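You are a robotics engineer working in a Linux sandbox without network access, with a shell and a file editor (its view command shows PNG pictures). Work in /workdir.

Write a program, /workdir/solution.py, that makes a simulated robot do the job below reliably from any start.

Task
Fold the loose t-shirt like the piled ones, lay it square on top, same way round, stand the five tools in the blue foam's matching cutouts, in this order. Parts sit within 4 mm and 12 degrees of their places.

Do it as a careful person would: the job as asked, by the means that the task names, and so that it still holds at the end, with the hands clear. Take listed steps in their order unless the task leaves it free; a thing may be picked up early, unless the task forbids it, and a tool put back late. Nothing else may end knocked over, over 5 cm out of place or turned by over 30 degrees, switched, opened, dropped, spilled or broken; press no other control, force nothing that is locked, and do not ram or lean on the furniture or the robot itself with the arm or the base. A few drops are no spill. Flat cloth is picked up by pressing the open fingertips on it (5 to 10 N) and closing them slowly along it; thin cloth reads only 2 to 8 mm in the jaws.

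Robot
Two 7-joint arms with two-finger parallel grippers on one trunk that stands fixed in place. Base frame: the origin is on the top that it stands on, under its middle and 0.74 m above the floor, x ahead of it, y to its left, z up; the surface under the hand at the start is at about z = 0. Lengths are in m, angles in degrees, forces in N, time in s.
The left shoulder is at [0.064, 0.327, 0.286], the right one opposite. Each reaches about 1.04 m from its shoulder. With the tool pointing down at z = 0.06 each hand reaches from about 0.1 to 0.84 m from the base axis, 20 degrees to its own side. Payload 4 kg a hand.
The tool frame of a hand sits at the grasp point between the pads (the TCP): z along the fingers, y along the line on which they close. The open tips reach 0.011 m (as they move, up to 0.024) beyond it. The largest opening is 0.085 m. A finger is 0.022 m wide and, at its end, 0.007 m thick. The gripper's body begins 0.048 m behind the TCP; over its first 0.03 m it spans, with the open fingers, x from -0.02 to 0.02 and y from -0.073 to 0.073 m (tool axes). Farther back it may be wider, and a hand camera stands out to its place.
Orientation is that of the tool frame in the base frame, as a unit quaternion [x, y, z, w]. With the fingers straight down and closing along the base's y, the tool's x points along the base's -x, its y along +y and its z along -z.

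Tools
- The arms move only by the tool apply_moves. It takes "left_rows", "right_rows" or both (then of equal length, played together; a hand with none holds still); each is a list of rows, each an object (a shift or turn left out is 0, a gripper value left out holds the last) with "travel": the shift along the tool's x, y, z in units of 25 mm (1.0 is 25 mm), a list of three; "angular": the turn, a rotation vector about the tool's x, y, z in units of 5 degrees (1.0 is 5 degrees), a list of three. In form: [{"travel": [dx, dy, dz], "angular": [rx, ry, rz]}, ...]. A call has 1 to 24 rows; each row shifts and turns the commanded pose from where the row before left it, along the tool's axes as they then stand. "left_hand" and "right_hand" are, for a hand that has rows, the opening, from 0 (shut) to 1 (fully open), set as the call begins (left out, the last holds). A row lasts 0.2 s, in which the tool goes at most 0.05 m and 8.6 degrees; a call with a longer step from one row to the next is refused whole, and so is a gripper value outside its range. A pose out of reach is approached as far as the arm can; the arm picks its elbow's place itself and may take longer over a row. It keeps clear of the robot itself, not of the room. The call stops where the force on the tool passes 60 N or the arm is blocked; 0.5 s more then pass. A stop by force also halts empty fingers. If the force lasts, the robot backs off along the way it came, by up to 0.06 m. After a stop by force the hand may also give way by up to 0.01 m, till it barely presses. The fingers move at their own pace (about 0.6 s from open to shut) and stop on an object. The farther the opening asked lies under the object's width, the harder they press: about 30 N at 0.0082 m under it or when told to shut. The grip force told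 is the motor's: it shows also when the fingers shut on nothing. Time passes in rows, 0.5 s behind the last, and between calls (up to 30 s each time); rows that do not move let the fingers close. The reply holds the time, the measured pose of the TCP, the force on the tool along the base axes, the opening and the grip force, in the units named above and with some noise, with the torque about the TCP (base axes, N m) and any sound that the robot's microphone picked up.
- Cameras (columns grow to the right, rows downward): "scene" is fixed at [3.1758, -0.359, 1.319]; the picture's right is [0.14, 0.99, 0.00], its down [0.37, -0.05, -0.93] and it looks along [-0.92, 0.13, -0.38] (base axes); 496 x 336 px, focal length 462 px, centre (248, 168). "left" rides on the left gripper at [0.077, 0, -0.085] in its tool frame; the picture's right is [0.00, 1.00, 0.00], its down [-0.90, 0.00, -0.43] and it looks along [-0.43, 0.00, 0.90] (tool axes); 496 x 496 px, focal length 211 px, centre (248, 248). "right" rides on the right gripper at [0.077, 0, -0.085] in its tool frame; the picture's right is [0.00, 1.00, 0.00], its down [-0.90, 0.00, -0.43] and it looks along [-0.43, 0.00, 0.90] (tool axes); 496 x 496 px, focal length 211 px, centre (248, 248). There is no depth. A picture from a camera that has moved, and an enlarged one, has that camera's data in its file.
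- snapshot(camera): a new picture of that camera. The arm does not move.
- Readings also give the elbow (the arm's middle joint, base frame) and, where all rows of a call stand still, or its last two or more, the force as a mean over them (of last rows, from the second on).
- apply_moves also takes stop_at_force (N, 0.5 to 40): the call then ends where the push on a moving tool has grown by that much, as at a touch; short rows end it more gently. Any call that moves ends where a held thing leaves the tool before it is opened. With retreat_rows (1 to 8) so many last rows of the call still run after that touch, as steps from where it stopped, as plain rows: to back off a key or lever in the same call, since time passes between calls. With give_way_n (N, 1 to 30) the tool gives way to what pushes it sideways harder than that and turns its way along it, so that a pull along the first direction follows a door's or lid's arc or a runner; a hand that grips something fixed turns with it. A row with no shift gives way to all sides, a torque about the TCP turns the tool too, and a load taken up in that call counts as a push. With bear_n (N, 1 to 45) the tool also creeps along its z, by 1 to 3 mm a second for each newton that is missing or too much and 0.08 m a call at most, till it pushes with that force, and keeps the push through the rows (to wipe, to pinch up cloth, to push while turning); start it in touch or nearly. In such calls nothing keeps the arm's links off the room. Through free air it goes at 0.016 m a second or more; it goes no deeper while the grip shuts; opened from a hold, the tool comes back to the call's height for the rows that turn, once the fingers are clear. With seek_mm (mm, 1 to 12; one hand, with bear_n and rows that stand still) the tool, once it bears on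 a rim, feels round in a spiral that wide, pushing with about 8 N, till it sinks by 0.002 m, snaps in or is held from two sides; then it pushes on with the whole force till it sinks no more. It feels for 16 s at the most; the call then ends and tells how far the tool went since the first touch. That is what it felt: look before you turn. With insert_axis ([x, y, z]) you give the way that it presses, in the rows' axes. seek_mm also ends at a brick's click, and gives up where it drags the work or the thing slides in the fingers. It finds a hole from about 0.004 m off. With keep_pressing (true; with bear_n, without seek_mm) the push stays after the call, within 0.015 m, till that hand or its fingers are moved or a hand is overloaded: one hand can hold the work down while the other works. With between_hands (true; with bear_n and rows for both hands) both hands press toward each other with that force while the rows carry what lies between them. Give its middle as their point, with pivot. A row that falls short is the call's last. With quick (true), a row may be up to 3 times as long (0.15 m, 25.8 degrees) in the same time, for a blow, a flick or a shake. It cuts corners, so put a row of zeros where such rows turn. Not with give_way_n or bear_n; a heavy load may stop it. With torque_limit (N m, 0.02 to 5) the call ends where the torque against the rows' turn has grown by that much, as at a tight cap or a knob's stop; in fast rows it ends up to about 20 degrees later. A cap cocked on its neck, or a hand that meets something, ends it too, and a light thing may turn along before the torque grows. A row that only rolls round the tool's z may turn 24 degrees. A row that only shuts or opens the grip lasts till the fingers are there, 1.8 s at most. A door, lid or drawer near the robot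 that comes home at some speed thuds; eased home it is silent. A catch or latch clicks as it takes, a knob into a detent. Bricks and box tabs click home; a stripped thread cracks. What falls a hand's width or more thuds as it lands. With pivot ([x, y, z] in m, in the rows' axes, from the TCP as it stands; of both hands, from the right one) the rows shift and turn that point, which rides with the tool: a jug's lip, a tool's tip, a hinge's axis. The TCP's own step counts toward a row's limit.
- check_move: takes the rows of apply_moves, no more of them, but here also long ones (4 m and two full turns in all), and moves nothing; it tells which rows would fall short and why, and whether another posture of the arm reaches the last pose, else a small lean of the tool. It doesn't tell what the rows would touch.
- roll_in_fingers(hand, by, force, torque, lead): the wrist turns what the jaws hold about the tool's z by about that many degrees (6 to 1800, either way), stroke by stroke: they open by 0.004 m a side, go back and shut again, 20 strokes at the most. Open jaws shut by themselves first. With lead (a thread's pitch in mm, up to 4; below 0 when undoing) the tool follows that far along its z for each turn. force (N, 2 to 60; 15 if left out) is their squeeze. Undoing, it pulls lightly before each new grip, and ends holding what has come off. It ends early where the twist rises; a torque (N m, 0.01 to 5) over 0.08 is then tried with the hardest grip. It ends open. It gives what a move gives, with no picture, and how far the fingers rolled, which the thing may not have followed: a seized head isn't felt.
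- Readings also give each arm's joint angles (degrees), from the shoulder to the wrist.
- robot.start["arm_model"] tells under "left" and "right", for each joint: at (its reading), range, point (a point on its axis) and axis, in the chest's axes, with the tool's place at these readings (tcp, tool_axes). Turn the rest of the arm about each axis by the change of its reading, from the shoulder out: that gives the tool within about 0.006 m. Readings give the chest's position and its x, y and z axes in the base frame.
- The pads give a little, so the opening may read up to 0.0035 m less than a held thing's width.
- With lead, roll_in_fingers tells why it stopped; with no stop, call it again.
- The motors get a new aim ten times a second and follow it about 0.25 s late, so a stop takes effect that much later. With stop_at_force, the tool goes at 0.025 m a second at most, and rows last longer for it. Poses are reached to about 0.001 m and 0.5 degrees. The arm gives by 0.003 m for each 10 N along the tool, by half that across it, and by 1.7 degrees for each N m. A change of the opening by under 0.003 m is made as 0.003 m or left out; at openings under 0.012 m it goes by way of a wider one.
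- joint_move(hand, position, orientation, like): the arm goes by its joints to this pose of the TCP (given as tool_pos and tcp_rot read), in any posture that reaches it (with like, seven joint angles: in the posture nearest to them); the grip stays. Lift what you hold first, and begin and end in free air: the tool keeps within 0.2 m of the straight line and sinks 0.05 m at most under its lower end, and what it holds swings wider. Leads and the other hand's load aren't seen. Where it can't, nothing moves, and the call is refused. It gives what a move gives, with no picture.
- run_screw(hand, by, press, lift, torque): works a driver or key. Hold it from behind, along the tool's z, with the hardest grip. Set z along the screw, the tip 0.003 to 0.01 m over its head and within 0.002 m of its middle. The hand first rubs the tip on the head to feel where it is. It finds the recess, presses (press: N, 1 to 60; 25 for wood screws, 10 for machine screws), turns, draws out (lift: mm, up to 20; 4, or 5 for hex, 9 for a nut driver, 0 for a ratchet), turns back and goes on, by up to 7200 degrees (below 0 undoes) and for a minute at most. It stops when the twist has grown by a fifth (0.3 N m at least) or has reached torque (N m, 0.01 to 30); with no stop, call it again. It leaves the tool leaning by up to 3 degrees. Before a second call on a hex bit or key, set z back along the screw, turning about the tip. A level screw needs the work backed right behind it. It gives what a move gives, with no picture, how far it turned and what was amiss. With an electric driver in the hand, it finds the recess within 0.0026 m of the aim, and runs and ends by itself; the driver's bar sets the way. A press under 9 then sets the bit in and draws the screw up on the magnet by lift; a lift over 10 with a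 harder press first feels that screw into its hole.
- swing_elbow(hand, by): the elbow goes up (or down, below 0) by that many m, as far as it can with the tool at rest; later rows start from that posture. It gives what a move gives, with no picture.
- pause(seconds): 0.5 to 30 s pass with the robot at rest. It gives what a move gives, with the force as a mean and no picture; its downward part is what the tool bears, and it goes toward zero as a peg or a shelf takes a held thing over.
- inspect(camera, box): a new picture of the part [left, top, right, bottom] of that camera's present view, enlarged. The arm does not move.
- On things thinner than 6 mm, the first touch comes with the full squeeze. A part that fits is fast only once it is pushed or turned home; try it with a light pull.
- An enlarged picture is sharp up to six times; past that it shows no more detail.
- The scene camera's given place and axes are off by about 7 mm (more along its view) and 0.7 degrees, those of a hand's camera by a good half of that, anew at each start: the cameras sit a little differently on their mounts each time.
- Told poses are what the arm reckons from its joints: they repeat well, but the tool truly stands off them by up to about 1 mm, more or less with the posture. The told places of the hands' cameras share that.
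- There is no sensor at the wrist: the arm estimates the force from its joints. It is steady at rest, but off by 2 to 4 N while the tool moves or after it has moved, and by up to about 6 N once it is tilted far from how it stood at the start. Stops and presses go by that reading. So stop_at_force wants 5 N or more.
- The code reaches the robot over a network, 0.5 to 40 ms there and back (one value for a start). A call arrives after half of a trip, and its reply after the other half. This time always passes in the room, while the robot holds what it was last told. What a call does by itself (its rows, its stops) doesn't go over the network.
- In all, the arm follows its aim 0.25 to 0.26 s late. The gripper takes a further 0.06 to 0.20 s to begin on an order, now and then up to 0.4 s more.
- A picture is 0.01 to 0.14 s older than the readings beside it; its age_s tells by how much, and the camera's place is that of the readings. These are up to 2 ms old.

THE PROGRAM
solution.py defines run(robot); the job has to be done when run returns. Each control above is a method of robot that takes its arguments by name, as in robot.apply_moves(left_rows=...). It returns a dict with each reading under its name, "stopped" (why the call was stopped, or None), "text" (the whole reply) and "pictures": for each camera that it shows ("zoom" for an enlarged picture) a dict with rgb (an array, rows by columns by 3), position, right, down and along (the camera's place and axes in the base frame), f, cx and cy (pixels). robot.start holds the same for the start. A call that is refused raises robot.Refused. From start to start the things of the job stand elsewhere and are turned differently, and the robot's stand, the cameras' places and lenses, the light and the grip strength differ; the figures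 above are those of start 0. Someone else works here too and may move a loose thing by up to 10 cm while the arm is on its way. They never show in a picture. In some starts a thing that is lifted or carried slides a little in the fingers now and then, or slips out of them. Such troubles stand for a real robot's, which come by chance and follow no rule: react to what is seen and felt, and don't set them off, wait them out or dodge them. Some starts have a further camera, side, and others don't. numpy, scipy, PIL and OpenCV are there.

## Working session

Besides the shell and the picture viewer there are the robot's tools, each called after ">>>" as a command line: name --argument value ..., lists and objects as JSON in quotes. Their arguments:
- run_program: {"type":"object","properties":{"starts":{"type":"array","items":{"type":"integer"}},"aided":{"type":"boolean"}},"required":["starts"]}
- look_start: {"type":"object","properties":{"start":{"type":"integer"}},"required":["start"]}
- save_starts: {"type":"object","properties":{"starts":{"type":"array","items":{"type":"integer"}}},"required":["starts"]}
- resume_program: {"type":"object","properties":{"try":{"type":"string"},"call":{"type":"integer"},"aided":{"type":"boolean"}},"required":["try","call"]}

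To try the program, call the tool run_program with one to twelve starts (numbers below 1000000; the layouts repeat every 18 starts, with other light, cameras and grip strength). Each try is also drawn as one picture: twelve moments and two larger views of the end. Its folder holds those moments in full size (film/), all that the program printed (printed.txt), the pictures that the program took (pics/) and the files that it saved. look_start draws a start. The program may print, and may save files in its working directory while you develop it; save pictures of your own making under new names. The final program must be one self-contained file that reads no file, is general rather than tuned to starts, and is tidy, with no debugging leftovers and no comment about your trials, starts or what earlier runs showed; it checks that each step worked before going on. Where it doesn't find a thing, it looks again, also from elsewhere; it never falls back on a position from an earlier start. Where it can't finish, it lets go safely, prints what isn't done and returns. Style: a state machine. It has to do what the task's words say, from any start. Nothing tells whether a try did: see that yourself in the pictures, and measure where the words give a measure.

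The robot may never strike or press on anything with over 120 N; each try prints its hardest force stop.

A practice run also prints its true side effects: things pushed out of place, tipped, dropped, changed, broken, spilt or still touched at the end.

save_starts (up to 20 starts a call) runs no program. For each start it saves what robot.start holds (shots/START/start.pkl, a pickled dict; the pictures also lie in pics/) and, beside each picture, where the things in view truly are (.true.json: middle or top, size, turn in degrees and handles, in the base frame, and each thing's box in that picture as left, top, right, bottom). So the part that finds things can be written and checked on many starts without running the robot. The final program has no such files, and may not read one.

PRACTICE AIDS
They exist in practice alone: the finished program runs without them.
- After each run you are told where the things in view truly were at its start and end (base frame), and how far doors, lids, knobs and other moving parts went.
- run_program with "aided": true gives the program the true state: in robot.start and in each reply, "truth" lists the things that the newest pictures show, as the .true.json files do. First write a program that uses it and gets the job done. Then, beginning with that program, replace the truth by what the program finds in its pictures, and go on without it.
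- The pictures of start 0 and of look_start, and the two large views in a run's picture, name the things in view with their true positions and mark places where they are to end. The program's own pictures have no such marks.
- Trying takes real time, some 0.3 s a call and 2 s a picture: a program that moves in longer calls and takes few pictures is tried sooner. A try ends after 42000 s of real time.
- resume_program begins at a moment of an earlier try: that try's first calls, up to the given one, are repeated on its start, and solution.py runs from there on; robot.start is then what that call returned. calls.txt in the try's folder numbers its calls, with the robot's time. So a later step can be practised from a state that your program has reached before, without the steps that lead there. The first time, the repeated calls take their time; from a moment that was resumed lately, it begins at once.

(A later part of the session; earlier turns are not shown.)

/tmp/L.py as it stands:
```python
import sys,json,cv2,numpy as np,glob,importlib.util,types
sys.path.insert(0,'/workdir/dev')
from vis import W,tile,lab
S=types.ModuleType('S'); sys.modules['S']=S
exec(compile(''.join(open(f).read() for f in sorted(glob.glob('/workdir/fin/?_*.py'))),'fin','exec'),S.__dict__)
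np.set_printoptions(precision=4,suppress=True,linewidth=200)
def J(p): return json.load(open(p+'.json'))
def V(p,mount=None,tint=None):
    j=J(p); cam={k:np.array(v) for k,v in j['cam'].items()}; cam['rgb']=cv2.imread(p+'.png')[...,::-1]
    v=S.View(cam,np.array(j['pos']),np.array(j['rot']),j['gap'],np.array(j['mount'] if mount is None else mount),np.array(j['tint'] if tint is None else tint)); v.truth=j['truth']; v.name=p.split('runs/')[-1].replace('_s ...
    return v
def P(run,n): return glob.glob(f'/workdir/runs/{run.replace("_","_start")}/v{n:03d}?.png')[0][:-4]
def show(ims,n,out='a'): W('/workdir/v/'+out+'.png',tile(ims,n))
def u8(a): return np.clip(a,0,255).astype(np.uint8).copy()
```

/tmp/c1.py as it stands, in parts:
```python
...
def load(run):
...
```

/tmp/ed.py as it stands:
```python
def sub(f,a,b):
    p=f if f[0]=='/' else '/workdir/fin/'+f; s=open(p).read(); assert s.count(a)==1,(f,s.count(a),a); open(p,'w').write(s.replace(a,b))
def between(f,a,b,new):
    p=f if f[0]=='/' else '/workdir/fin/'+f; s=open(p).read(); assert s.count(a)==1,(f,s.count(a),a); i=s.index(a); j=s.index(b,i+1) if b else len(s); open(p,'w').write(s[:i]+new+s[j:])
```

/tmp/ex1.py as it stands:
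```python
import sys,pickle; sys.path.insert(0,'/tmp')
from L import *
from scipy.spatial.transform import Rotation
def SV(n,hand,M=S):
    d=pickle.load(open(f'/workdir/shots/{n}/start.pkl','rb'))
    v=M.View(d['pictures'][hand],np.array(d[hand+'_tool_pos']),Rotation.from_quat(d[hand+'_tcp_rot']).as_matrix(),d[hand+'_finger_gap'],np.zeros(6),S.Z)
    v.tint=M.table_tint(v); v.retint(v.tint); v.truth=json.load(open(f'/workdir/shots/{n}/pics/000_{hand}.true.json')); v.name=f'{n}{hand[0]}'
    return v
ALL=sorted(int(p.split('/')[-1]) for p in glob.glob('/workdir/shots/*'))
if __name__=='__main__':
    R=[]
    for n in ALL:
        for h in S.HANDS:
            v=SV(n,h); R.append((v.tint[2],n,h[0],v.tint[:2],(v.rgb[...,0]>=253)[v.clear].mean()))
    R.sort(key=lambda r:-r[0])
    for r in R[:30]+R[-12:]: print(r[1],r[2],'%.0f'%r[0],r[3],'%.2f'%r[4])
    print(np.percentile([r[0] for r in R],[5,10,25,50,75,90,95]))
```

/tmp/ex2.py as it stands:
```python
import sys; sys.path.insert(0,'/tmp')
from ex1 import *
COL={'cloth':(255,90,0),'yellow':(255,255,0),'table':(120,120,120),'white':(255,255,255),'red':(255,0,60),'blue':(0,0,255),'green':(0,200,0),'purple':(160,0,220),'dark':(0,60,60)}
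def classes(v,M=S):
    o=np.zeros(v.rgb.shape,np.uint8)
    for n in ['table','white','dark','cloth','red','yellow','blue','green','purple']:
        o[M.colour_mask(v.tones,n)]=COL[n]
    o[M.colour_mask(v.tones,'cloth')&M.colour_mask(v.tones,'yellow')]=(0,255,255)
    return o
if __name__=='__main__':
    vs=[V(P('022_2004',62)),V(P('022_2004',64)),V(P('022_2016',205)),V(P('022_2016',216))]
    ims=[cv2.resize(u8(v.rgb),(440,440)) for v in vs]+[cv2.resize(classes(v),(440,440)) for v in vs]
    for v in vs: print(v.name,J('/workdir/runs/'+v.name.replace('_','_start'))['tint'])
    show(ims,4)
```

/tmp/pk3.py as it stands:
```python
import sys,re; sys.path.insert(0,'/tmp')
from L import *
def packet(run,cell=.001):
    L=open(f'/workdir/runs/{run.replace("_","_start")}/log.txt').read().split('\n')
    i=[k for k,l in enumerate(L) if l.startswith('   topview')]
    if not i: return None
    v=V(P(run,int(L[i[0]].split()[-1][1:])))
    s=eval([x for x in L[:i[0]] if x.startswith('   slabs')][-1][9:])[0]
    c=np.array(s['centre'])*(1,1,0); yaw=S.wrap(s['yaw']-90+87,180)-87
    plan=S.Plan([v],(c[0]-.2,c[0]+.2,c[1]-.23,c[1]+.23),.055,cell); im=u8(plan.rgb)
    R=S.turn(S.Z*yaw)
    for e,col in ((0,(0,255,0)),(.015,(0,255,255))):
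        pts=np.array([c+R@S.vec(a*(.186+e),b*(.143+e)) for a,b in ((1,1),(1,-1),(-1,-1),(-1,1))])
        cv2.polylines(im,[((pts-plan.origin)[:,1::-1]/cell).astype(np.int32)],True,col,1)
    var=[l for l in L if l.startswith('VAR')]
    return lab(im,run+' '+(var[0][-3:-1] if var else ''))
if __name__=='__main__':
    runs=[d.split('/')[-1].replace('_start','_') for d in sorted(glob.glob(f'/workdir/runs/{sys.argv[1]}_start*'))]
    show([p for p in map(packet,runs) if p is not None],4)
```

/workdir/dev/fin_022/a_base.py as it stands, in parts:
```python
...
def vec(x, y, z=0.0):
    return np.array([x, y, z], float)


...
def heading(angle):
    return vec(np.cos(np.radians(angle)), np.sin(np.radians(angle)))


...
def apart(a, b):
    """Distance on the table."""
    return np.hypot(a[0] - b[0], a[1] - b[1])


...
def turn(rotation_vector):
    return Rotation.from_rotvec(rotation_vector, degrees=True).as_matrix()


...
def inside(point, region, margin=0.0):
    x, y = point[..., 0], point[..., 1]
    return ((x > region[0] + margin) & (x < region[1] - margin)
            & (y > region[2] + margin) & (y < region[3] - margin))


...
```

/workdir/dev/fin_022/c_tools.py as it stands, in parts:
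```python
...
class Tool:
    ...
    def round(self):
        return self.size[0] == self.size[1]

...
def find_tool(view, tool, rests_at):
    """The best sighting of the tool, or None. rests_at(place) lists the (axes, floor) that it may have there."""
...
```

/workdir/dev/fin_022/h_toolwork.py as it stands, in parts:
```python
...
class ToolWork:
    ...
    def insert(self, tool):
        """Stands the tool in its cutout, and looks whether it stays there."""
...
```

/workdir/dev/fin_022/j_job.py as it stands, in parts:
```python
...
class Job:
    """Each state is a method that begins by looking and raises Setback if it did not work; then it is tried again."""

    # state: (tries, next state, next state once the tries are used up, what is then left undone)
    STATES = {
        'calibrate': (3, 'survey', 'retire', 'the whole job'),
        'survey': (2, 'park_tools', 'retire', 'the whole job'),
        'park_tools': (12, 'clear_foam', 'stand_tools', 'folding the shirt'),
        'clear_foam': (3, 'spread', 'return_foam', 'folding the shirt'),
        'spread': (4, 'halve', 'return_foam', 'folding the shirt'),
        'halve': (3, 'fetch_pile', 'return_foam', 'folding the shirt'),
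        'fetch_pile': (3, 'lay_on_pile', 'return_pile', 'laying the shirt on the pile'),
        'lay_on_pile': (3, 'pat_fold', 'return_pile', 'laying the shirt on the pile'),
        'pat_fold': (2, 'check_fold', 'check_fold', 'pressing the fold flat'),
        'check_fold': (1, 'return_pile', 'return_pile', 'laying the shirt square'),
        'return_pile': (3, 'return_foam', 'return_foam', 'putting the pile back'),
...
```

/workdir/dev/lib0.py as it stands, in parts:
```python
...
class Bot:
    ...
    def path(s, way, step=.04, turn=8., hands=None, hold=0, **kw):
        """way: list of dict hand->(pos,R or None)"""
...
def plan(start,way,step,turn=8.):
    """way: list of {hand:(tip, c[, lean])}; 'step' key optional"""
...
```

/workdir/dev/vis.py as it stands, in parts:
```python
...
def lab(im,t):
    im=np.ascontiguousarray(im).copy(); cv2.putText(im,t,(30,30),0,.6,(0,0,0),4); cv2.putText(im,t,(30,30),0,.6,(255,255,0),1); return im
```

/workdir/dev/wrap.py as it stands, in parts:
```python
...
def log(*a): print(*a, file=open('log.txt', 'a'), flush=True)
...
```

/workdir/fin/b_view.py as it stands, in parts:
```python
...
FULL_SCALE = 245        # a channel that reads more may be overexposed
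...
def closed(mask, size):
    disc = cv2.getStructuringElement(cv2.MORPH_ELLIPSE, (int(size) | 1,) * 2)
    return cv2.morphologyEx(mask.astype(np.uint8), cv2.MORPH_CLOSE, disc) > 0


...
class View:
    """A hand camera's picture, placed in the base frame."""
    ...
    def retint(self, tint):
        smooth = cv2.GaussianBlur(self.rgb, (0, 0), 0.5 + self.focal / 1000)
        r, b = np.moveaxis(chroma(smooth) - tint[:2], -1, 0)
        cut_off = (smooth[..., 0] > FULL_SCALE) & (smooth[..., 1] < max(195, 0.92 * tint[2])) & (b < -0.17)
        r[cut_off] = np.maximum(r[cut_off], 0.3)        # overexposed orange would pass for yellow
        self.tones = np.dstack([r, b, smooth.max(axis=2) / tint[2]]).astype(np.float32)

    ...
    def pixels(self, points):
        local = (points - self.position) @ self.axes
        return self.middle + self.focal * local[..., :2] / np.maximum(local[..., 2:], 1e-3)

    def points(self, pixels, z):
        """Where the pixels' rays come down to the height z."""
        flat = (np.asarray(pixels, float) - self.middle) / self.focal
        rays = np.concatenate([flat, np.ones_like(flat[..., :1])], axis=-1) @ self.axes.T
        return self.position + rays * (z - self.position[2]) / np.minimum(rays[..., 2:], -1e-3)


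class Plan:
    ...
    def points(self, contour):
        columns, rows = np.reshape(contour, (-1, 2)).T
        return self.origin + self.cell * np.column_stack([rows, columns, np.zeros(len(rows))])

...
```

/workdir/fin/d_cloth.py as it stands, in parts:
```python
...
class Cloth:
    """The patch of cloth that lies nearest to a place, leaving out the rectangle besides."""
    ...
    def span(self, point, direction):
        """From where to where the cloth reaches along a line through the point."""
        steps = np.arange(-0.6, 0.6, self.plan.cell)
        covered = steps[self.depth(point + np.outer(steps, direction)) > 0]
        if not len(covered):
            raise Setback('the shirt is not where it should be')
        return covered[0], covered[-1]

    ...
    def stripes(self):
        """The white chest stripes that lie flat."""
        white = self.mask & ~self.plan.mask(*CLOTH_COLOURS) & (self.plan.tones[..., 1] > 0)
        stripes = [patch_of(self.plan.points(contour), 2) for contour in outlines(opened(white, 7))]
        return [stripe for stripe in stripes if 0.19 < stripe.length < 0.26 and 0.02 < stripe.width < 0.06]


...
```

View /workdir/v/a.png

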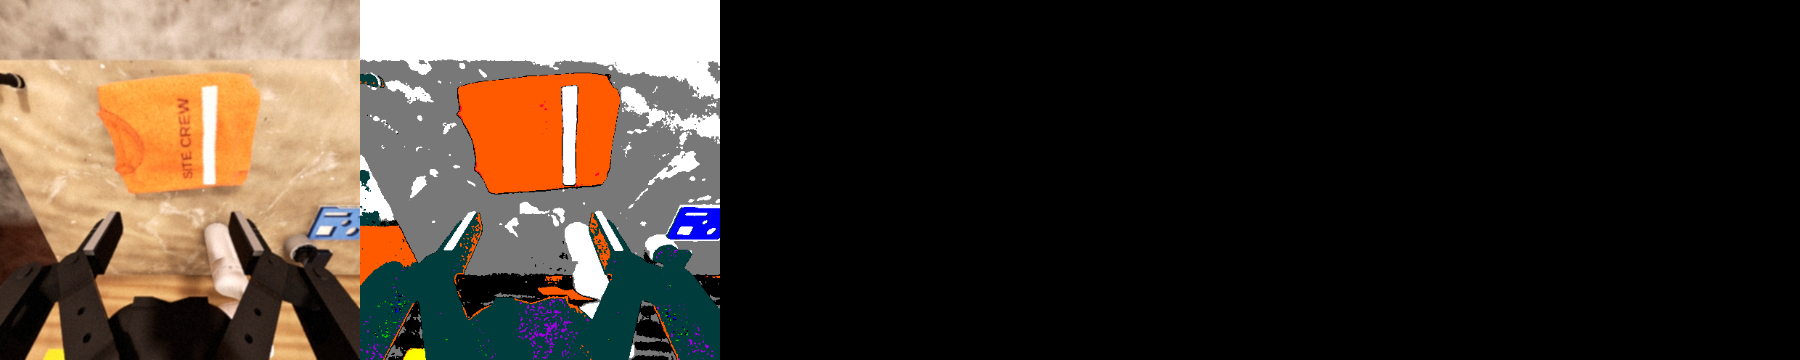

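```bash
cd /workdir; cat > /tmp/ex9.py <<'E'
import sys,re; sys.path.insert(0,'/tmp')
from ex2 import *
ims=[];cl=[]
T=[t for t in S.TOOLS if t.name=='padlock'][0]
seen=set()
for f in sorted(glob.glob('/workdir/runs/026_start2004/v*l.json')):
    j=json.load(open(f)); t=[t for t in j['truth'] if 'padlock' in t['name']]
    if not t or S.apart(j['pos'],t[0]['centre'])>.25: continue
    key=tuple(np.round(j['pos'],2))+(round(j['cam']['f']),)
    if key in seen or j['cam']['f']<300: continue
    seen.add(key); v=V(f[:-5]); x,y=v.pixels(np.array(t[0]['centre'])).astype(int); r=int(.05*v.focal/v.position[2])
    if not(r<x<v.rgb.shape[1]-r and r<y<v.rgb.shape[0]-r): continue
    w=np.s_[y-r:y+r,x-r:x+r]; ims.append(lab(cv2.resize(u8(v.rgb[w]),(360,360)),f[-10:-5])); cl.append(cv2.resize(classes(v)[w],(360,360),interpolation=0))
    pts=np.array(t[0]['centre'])+np.array([[0,.008,.006],[0,-.008,.006],[.015,.007,.006],[0,.011,-.015],[0,-.011,-.015],[.019,0,-.015],[-.019,0,-.015]])@S.turn(S.Z*t[0]['yaw']).T
    print(f[-10:],j['tint'])
    for a,b in v.pixels(pts).astype(int): print('   ',v.rgb[b,a],v.tones[b,a])
show(ims[:5]+cl[:5],min(5,len(ims)))
E
python3 /tmp/ex9.py | head -40
```

```text
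v062l.json [0.23120243847370148, -0.3662067651748657, 252.123046875]
    [253. 255.  86.] [-0.2261 -0.6379  1.0095]
    [253. 254. 105.] [-0.2328 -0.4714  1.0064]
    [255. 235.  82.] [ 0.3    -0.6693  1.0112]
    [151. 106.  34.] [ 0.0487 -0.5544  0.6604]
    [255. 255.  85.] [-0.226  -0.6263  1.0082]
    [179. 121.  65.] [ 0.2277 -0.4168  0.5557]
    [219. 189. 160.] [-0.0856  0.2034  0.864 ]
v094l.json [0.23120243847370148, -0.3662067651748657, 252.123046875]
    [255. 252.  85.] [-0.2196 -0.6191  1.0108]
    [252. 254. 109.] [-0.2339 -0.421   1.0054]
    [255. 234.  80.] [ 0.3    -0.7     1.0105]
    [122.  81.  17.] [ 0.0562 -0.6074  0.6009]
    [253. 252.  86.] [-0.2253 -0.5834  1.004 ]
    [147.  80.  14.] [ 0.3482 -0.9924  0.5807]
    [255. 241. 227.] [-0.1743  0.3029  0.9176]
v192l.json [0.23120243847370148, -0.3662067651748657, 252.123046875]
    [255. 226.  62.] [-0.1145 -0.8374  0.9294]
    [251. 252. 100.] [-0.2309 -0.5043  1.0025]
    [253. 223.  58.] [ 0.3    -0.835   1.0021]
    [125.  93.  60.] [ 0.0548 -0.1264  0.5156]
    [255. 255. 122.] [-0.2297 -0.4101  1.0106]
    [150.  81.  15.] [ 0.3342 -0.9867  0.5972]
    [162. 134. 100.] [-0.0898  0.0728  0.6857]
v223l.json [0.23120243847370148, -0.3662067651748657, 252.123046875]
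    [255. 253.  68.] [-0.2016 -0.7511  0.9945]
    [251. 252. 110.] [-0.234  -0.4189  1.0055]
    [255. 241.  69.] [ 0.3    -0.8531  1.0049]
    [127.  87.  39.] [ 0.0684 -0.3658  0.5741]
    [255. 255. 136.] [-0.2291 -0.3276  1.0108]
    [157.  81.  15.] [ 0.3771 -0.9904  0.6202]
    [220. 191. 167.] [-0.1213  0.2284  0.8809]
v347l.json [0.23120243847370148, -0.3662067651748657, 252.123046875]
    [255. 251.  73.] [-0.2113 -0.6834  1.0068]
    [255. 255. 114.] [-0.2315 -0.3907  1.0104]
    [255. 255.  88.] [-0.2    -0.6976  1.0111]
    [134.  92.  24.] [ 0.0235 -0.5659  0.6324]
    [255. 255. 128.] [-0.2283 -0.3668  1.0099]
    [163.  86.  18.] [ 0.377  -0.9576  0.6417]
    [246. 225. 209.] [-0.1553  0.2808  0.9124]
```

View /workdir/v/a.png

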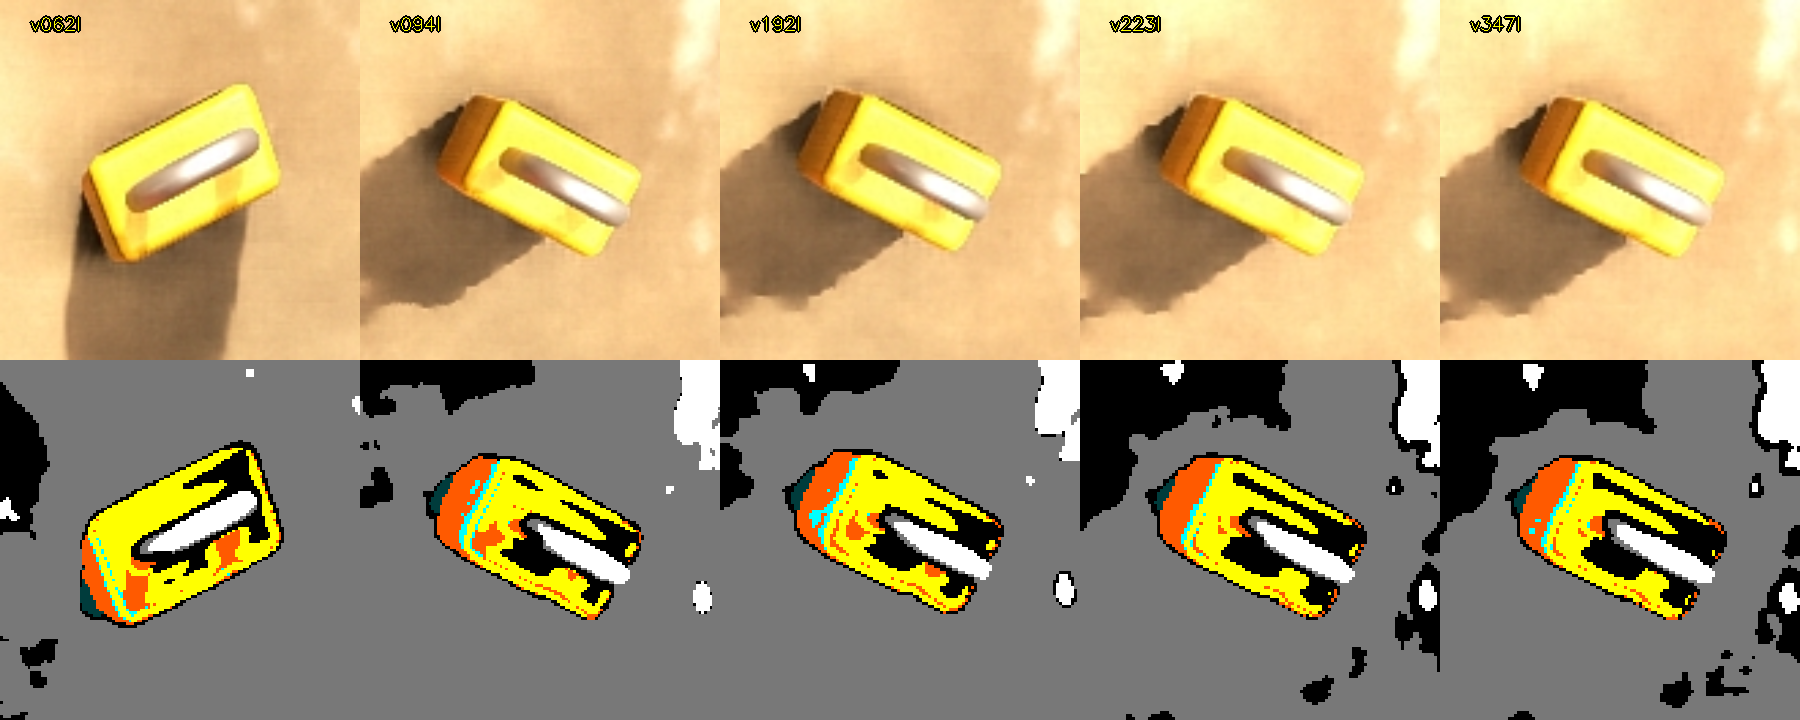

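```bash
cd /workdir; cp -r fin dev/fin_026; python3 - <<'E'
import sys; sys.path.insert(0,'/tmp')
from ed import *
between('b_view.py',"        cut_off = (smooth","        self.tones = np.dstack([r, b","""        red, green, _ = np.moveaxis(smooth, -1, 0)
        r[(red > FULL_SCALE) & (green < max(195, 0.87 * tint[2])) & (b < -0.17) & (r < 0.3)] = 0.3    # glaring orange
        b[(green > FULL_SCALE) & (b < -0.1) & (b > -0.5)] = -0.5                                      # glaring yellow
""")
sub('d_cloth.py',"white = self.mask & ~self.plan","white = closed(self.mask, 51) & ~self.plan")
E
cat > /tmp/pd1.py <<'E'
import sys,re; sys.path.insert(0,'/tmp')
from L import *
O=types.ModuleType('O'); sys.modules['O']=O
exec(compile(''.join(open(f).read() for f in sorted(glob.glob('/workdir/dev/fin_026/?_*.py'))),'fin','exec'),O.__dict__)
def VM(p,M):
    j=J(p); cam={k:np.array(v) for k,v in j['cam'].items()}; cam['rgb']=cv2.imread(p+'.png')[...,::-1]
    return M.View(cam,np.array(j['pos']),np.array(j['rot']),j['gap'],np.array(j['mount']),np.array(j['tint']))
name=sys.argv[1]
for run in sys.argv[2:]:
    seen=set()
    for f in sorted(glob.glob(f'/workdir/runs/{run.replace("_","_start")}/v*.json')):
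        j=json.load(open(f)); t=[t for t in j['truth'] if name in t['name']]
        if j['cam']['f']<250 or j['state'] not in ('survey','park_tools','stand_tools'): continue
        key=tuple(np.round(j['pos'],2))+(round(j['cam']['f']/50),)+(tuple(np.round(t[0]['centre'],2)) if t else ())
        if key in seen: continue
        seen.add(key); o=[]
        for M in (O,S):
            v=VM(f[:-5],M); T=[x for x in M.TOOLS if x.name==name][0]
            sunk=t and abs(t[0]['centre'][2]-T.size[2]/2-.008)<.002
            s=M.find_tool(v,T,lambda p:([(np.eye(3),.008)] if sunk else [])+[(r,.022 if sunk else 0.) for r in T.rests] if S.apart(p,v.position)<.28 and S.inside(p,S.TABLE,-.03) else [])
            o.append('None'.ljust(38) if not s else ('%s q%.2f %s'%(((s.centre-t[0]['centre'])*1000)[:2].round(1) if t else 'FALSE',s.quality,'ST' if s.stands else '')).ljust(38))
        near=t and S.apart(t[0]['centre'],v.points(v.middle,0))<.45*v.rgb.shape[0]*v.position[2]/v.focal
        if near or 'None' not in o[0] or 'None' not in o[1]: print(run,f[-10:-5],'z%.2f'%j['pos'][2],*o)
E
(python3 /tmp/pd1.py padlock 026_2004 026_2016 026_349 > /tmp/o1 &  python3 /tmp/pd1.py padlock 026_3042 026_3006 026_313 026_97 026_3054 > /tmp/o2; wait); cat /tmp/o1 /tmp/o2
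```

```text
026_2004 v062l z0.27 None                                   [1.1 0.1] q0.67 ST                    
026_2004 v094l z0.28 None                                   [ 1.4 -1.4] q0.58 ST                  
026_2004 v192l z0.27 None                                   [1.8 0.5] q0.59 ST                    
026_2004 v347l z0.28 None                                   [ 1.6 -0.7] q0.58 ST                  
026_2016 v059l z0.27 [0.6 0.7] q0.66 ST                     [0.2 1.1] q0.76 ST                    
026_2016 v142l z0.16 [-0.   1.9] q0.75 ST                   [-0.3  2.1] q0.77 ST                  
026_2016 v153l z0.16 [-1.2 -0.3] q0.75 ST                   [-1.2 -0.2] q0.77 ST                  
026_2016 v169l z0.16 [-1.7  1. ] q0.55 ST                   [-1.7  1.1] q0.59 ST                  
026_2016 v446l z0.17 [-1.6  1.2] q0.58 ST                   [-1.8  1.4] q0.58 ST                  
026_2016 v503r z0.16 [0.3 0. ] q0.59 ST                     [ 0.2 -0.1] q0.64 ST                  
026_2016 v506r z0.16 [ 1.3 -0.1] q0.78 ST                   [ 1.3 -0.1] q0.80 ST                  
026_2016 v509r z0.16 [ 7.5 -0.1] q0.64 ST                   [ 7.5 -0.1] q0.64 ST                  
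026_2016 v512r z0.16 [ 3.  -2.3] q0.52 ST                   [ 3.2 -2.1] q0.55 ST                  
026_2016 v515r z0.16 [0.1 1. ] q0.64 ST                     [0.1 0.7] q0.69 ST                    
026_2016 v518r z0.16 [0.4 0.1] q0.51 ST                     [ 0.4 -0.3] q0.63 ST                  
026_349 v059l z0.27 [0.  1.5] q0.76 ST                     [0.  1.5] q0.76 ST                    
026_349 v131l z0.16 [-1.2  0.4] q0.78 ST                   [-1.2  0.4] q0.78 ST                  
026_349 v142l z0.16 [-0.5 -0.9] q0.77 ST                   [-0.5 -0.9] q0.77 ST                  
026_349 v156l z0.16 [-0.3 -0.2] q0.75 ST                   [-0.3 -0.2] q0.75 ST                  
026_349 v436l z0.17 [-0.5  0.2] q0.75 ST                   [-0.5  0.2] q0.75 ST                  
026_349 v532r z0.16 [-0.7 -0.4] q0.70 ST                   [-0.7 -0.4] q0.70 ST                  
026_349 v539r z0.22 [-0.9  0.1] q0.64 ST                   [-0.9  0.1] q0.64 ST                  
026_349 v556r z0.16 [ 0.6 -0.7] q0.81 ST                   [ 0.6 -0.7] q0.81 ST                  
026_349 v562r z0.16 [8.1 0.8] q0.67 ST                     [8.1 0.8] q0.67 ST                    
026_349 v565r z0.16 [ 0.8 -1.3] q0.56 ST                   [ 0.8 -1.3] q0.56 ST                  
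026_349 v568r z0.17 [-0.3  0. ] q0.72 ST                   [-0.3  0. ] q0.72 ST                  
026_349 v571r z0.16 [-0.4 -1.1] q0.67 ST                   [-0.4 -1.1] q0.67 ST                  
026_3042 v059l z0.27 [0.7 0.1] q0.71 ST                     [0.7 0.1] q0.71 ST                    
026_3042 v113l z0.16 [ 0.1 -0. ] q0.78 ST                   [ 0.1 -0. ] q0.78 ST                  
026_3042 v124l z0.16 [ 1.6 -0.9] q0.77 ST                   [ 1.6 -0.9] q0.77 ST                  
026_3042 v140l z0.16 [-0.2  0.6] q0.59 ST                   [-0.2  0.6] q0.59 ST                  
026_3042 v467r z0.16 [-0.1 -1.3] q0.65 ST                   [-0.1 -1.3] q0.65 ST                  
026_3042 v470r z0.16 [ 0.3 -1.3] q0.80 ST                   [ 0.3 -1.3] q0.80 ST                  
026_3042 v473r z0.16 [7.3 0. ] q0.68 ST                     [7.3 0. ] q0.68 ST                    
026_3042 v476r z0.16 [-0.2 -1.9] q0.52 ST                   [-0.2 -1.9] q0.52 ST                  
026_3042 v479r z0.16 [-0.4 -0.9] q0.69 ST                   [-0.4 -0.9] q0.69 ST                  
026_3006 v059l z0.27 [0.  1.9] q0.70 ST                     [0.  1.9] q0.74 ST                    
026_3006 v113l z0.16 [-0.   1.3] q0.77 ST                   [-0.   1.3] q0.77 ST                  
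026_3006 v124l z0.16 [0.9 0.9] q0.77 ST                     [0.9 0.9] q0.78 ST                    
026_3006 v140l z0.16 [-0.3  1.8] q0.58 ST                   [-0.3  1.8] q0.60 ST                  
026_3006 v472r z0.16 [ 0.2 -1. ] q0.70 ST                   [ 0.2 -1. ] q0.70 ST                  
026_3006 v475r z0.16 [ 1.  -0.4] q0.83 ST                   [ 1.  -0.4] q0.83 ST                  
026_3006 v478r z0.16 None                                   None                                  
026_3006 v481r z0.16 [ 2.1 -2.2] q0.58 ST                   [ 2.1 -2.2] q0.58 ST                  
026_3006 v484r z0.16 [ 0.4 -0. ] q0.76 ST                   [ 0.4 -0. ] q0.76 ST                  
026_313 v059l z0.27 [0.6 2.1] q0.74 ST                     [0.7 2.2] q0.75 ST                    
026_313 v113l z0.16 [-0.5  1.3] q0.74 ST                   [-0.5  1.4] q0.77 ST                  
026_313 v124l z0.16 [0.2 1.8] q0.73 ST                     [-0.1  1.6] q0.75 ST                  
026_313 v138l z0.16 [-0.4  1.8] q0.71 ST                   [-0.4  1.8] q0.74 ST                  
026_313 v469r z0.22 [4.2 0.8] q0.88 ST                     [4.2 0.8] q0.88 ST                    
026_313 v472r z0.27 [2.2 0.9] q0.61 ST                     [2.2 0.5] q0.64 ST                    
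026_313 v521l z0.16 [-0.1  2.1] q0.72 ST                   [-0.1  2.1] q0.75 ST                  
026_313 v544r z0.16 [ 1.6 -0.8] q0.52 ST                   [ 1.6 -1.2] q0.66 ST                  
026_313 v547r z0.16 [ 2.  -2.6] q0.80 ST                   [ 2.1 -2.6] q0.84 ST                  
026_313 v550r z0.16 None                                   None                                  
026_313 v553r z0.16 [ 1.9 -0.7] q0.54 ST                   [ 1.9 -1. ] q0.58 ST                  
026_313 v556r z0.16 [ 1.5 -1.7] q0.63 ST                   [ 1.5 -2.2] q0.67 ST                  
026_97 v059l z0.27 [-1.5  0.5] q0.75 ST                   [-1.5  0.5] q0.75 ST                  
026_97 v113l z0.16 [-2.2 -0.1] q0.77 ST                   [-2.2 -0.1] q0.77 ST                  
026_97 v124l z0.16 [-1.4 -0.2] q0.76 ST                   [-1.4 -0.2] q0.76 ST                  
026_97 v138l z0.16 [-1.4  0.4] q0.74 ST                   [-1.4  0.4] q0.74 ST                  
026_97 v514l z0.16 [-1.6  1.1] q0.77 ST                   [-1.6  1.1] q0.77 ST                  
026_97 v521l z0.16 [-1.8  1.2] q0.77 ST                   [-1.8  1.2] q0.77 ST                  
026_97 v563r z0.23 [ 14.8 -17.2] q0.75                    [ 14.8 -17.2] q0.75                   
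026_97 v566r z0.23 [-1.6  1. ] q0.87                      [-1.6  1. ] q0.87                     
026_97 v569r z0.27 [-1.1  0.6] q0.87                      [-1.1  0.6] q0.87                     
026_97 v572r z0.16 [0.  0.5] q0.85                        [0.  0.5] q0.85                       
026_97 v583r z0.16 [-0.5  0.8] q0.85                      [-0.5  0.8] q0.85                     
026_97 v594r z0.16 [ 0.  -0.1] q0.69 ST                   [-0.2  0.1] q0.75 ST                  
026_97 v604l z0.16 [-1.1  0.7] q0.77 ST                   [-1.1  0.7] q0.77 ST                  
026_97 v627r z0.16 [-1.  -0.4] q0.63 ST                   [-1.  -0.4] q0.66 ST                  
026_97 v630r z0.16 [-0.7 -0.7] q0.80 ST                   [-0.1 -1.1] q0.83 ST                  
026_97 v633r z0.16 [ 6.4 -0.3] q0.78 ST                   [ 6.4 -0.3] q0.79 ST                  
026_97 v636r z0.16 [-0.2 -1. ] q0.51 ST                   [-0.2 -1. ] q0.54 ST                  
026_97 v639r z0.16 [-0.9 -0.9] q0.64 ST                   [-0.8 -1.4] q0.67 ST                  
026_97 v642r z0.16 [-1.1 -0.7] q0.58 ST                   [-1.1 -0.8] q0.67 ST                  
026_3054 v062l z0.27 [-0.6 -0.8] q0.70 ST                   [-0.6 -0.8] q0.70 ST                  
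026_3054 v119l z0.16 [-0.6 -1.5] q0.75 ST                   [-0.6 -1.5] q0.75 ST                  
026_3054 v130l z0.16 [-0.4 -1.7] q0.76 ST                   [-0.4 -1.7] q0.76 ST                  
026_3054 v144l z0.16 [-1. -1.] q0.75 ST                     [-1. -1.] q0.75 ST                    
026_3054 v417l z0.16 [-0.6 -0.8] q0.76 ST                   [-0.6 -0.8] q0.76 ST                  
026_3054 v426l z0.16 [-0.9 -0.8] q0.76 ST                   [-0.9 -0.8] q0.76 ST                  
026_3054 v474r z0.17 [-0.4  0.2] q0.72 ST                   [-0.4  0.2] q0.72 ST                  
026_3054 v477r z0.16 [ 0.2 -0.4] q0.82 ST                   [ 0.2 -0.4] q0.82 ST                  
026_3054 v480r z0.16 [10.3 -0.7] q0.61 ST                   [10.3 -0.7] q0.61 ST                  
026_3054 v483r z0.16 [ 2.8 -1.9] q0.59 ST                   [ 2.8 -1.9] q0.59 ST                  
026_3054 v486r z0.16 [-0.2  0.3] q0.76 ST                   [-0.2  0.3] q0.76 ST                  
026_3054 v489r z0.16 [-0.1 -0.1] q0.71 ST                   [-0.1 -0.1] q0.71 ST                  
```

```bash
cd /workdir; cat > /tmp/hl3.py <<'E'
import sys,re; sys.path.insert(0,'/tmp')
from L import *
ims=[];R=[]
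for d in sorted(glob.glob(f'/workdir/runs/{sys.argv[1]}_start*')):
    run=d[14:].replace('_start','_'); txt=open(d+'/log.txt').read().replace('np.float64','').replace('array','')
    if 'STATE lay_on_pile' not in txt: continue
    part=txt[txt.index('STATE lay_on_pile'):]; n=int(re.search(r'SHIRT v(\d+)',part)[1]); h=re.search(r'   half (.*) hem',part); c,yaw=eval(h[1])[:2]; c=np.array(c)
    cl=S.Cloth([V(P(run,n-1)),V(P(run,n))],S.vec(.4,-.015),.005); Ls=[cl.span(c+s*.138*S.heading(yaw+90),S.heading(yaw))[1] for s in (1,0,-1)]
    print(run,'collar %.3f yaw %.1f'%(c[0],yaw),'len',np.round(Ls,3),'fold %.3f'%(c[0]+Ls[1]))
    im=u8(cl.plan.rgb)[170:700,100:740][::-1,::-1]; ims.append(lab(cv2.resize(im,None,fx=.7,fy=.7),run))
    z=[np.mean([p[2] for p in eval(m[1])]) for m in re.finditer(r'CYC hang \d+ None (.*)',txt)]; x=[float(m[1].split()[1]) for m in re.finditer(r'CYC mid \d+ \[(.*?)\]',txt)]
    R+=[(k,a,b) for k,(a,b) in enumerate(zip(z,x))]
show(ims,4)
if R:
    R=np.array(R)
    for k in range(4): r=R[R[:,0]==k]; p=np.polyfit(r[:,1]-.105,r[:,2],1); print(k,p,np.std(r[:,2]-np.polyval(p,r[:,1]-.105)))
E
python3 /tmp/hl3.py 026
```

```text
026_2008 collar 0.231 yaw 1.3 len [0.377 0.383 0.376] fold 0.614
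026_2016 collar 0.227 yaw -2.0 len [0.376 0.38  0.374] fold 0.607
026_3006 collar 0.207 yaw 0.5 len [0.368 0.368 0.359] fold 0.576
026_3015 collar 0.246 yaw -1.7 len [0.366 0.361 0.362] fold 0.608
026_3019 collar 0.250 yaw -1.6 len [0.365 0.372 0.372] fold 0.622
026_3042 collar 0.187 yaw 0.7 len [0.364 0.372 0.375] fold 0.559
026_3054 collar 0.234 yaw -1.1 len [0.377 0.384 0.382] fold 0.618
026_3056 collar 0.203 yaw -0.9 len [0.371 0.368 0.356] fold 0.571
026_313 collar 0.244 yaw 1.7 len [0.372 0.369 0.368] fold 0.613
026_349 collar 0.222 yaw -0.7 len [0.375 0.383 0.379] fold 0.605
026_97 collar 0.242 yaw -0.8 len [0.369 0.369 0.371] fold 0.611
0 [1.6962 0.3339] 0.005034150371803138
1 [1.713  0.3271] 0.007522707519601458
2 [1.8439 0.3238] 0.005886655862304521
3 [1.5721 0.321 ] 0.006402560254920912
```

View /workdir/v/a.png

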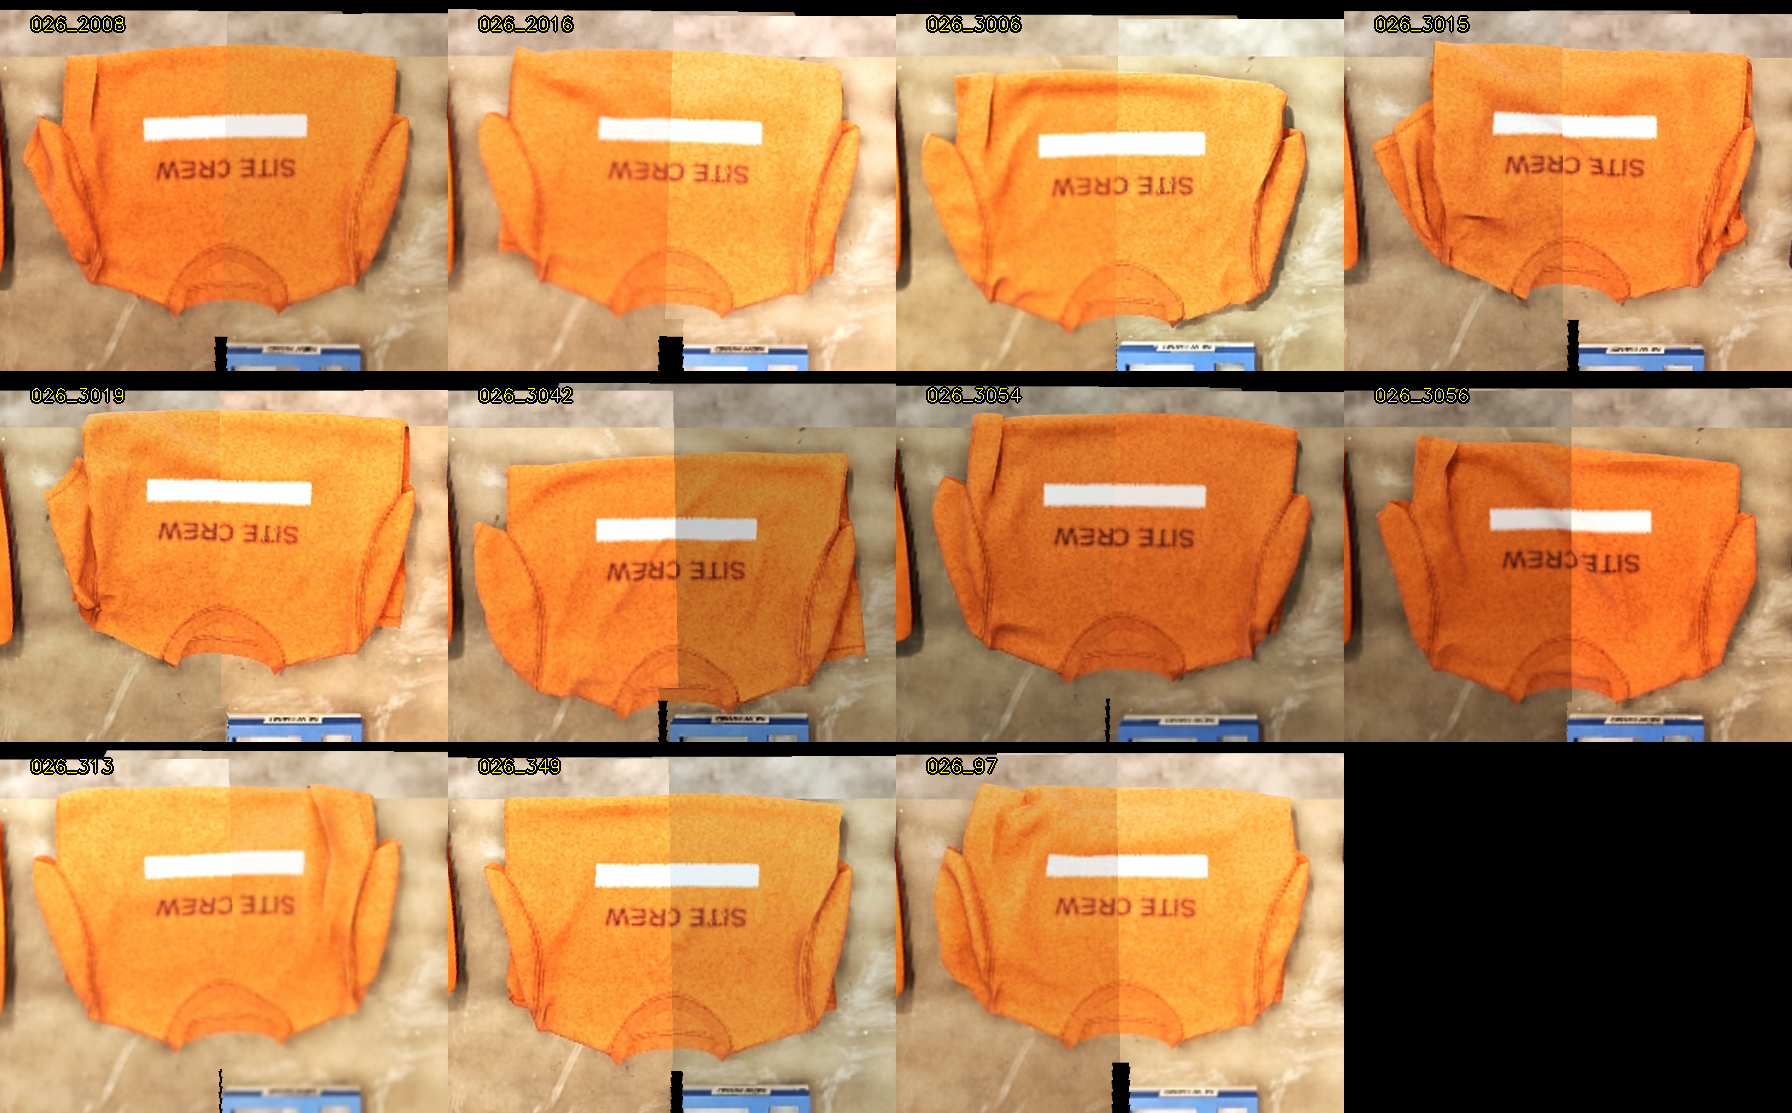

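```bash
cd /workdir; python3 /tmp/hl3.py 021; cp v/a.png v/b.png;  python3 /tmp/pk3.py 021
```

```text
021_0 collar 0.187 yaw -0.9 len [0.358 0.365 0.36 ] fold 0.552
021_1 collar 0.202 yaw -0.2 len [0.361 0.366 0.357] fold 0.568
021_1013 collar 0.193 yaw 1.1 len [0.357 0.364 0.365] fold 0.557
021_1014 collar 0.187 yaw -0.7 len [0.36  0.362 0.349] fold 0.549
021_1018 collar 0.189 yaw 0.6 len [0.364 0.372 0.372] fold 0.561
021_1020 collar 0.187 yaw -1.2 len [0.365 0.372 0.368] fold 0.559
021_1024 collar 0.200 yaw -1.8 len [0.364 0.366 0.359] fold 0.566
021_15 collar 0.190 yaw -0.2 len [0.367 0.375 0.376] fold 0.565
021_4 collar 0.208 yaw 2.2 len [0.358 0.361 0.357] fold 0.569
021_7 collar 0.193 yaw -2.1 len [0.366 0.37  0.368] fold 0.563
021_8 collar 0.187 yaw -0.6 len [0.359 0.364 0.359] fold 0.551
021_9 collar 0.203 yaw -0.4 len [0.358 0.362 0.354] fold 0.565
```

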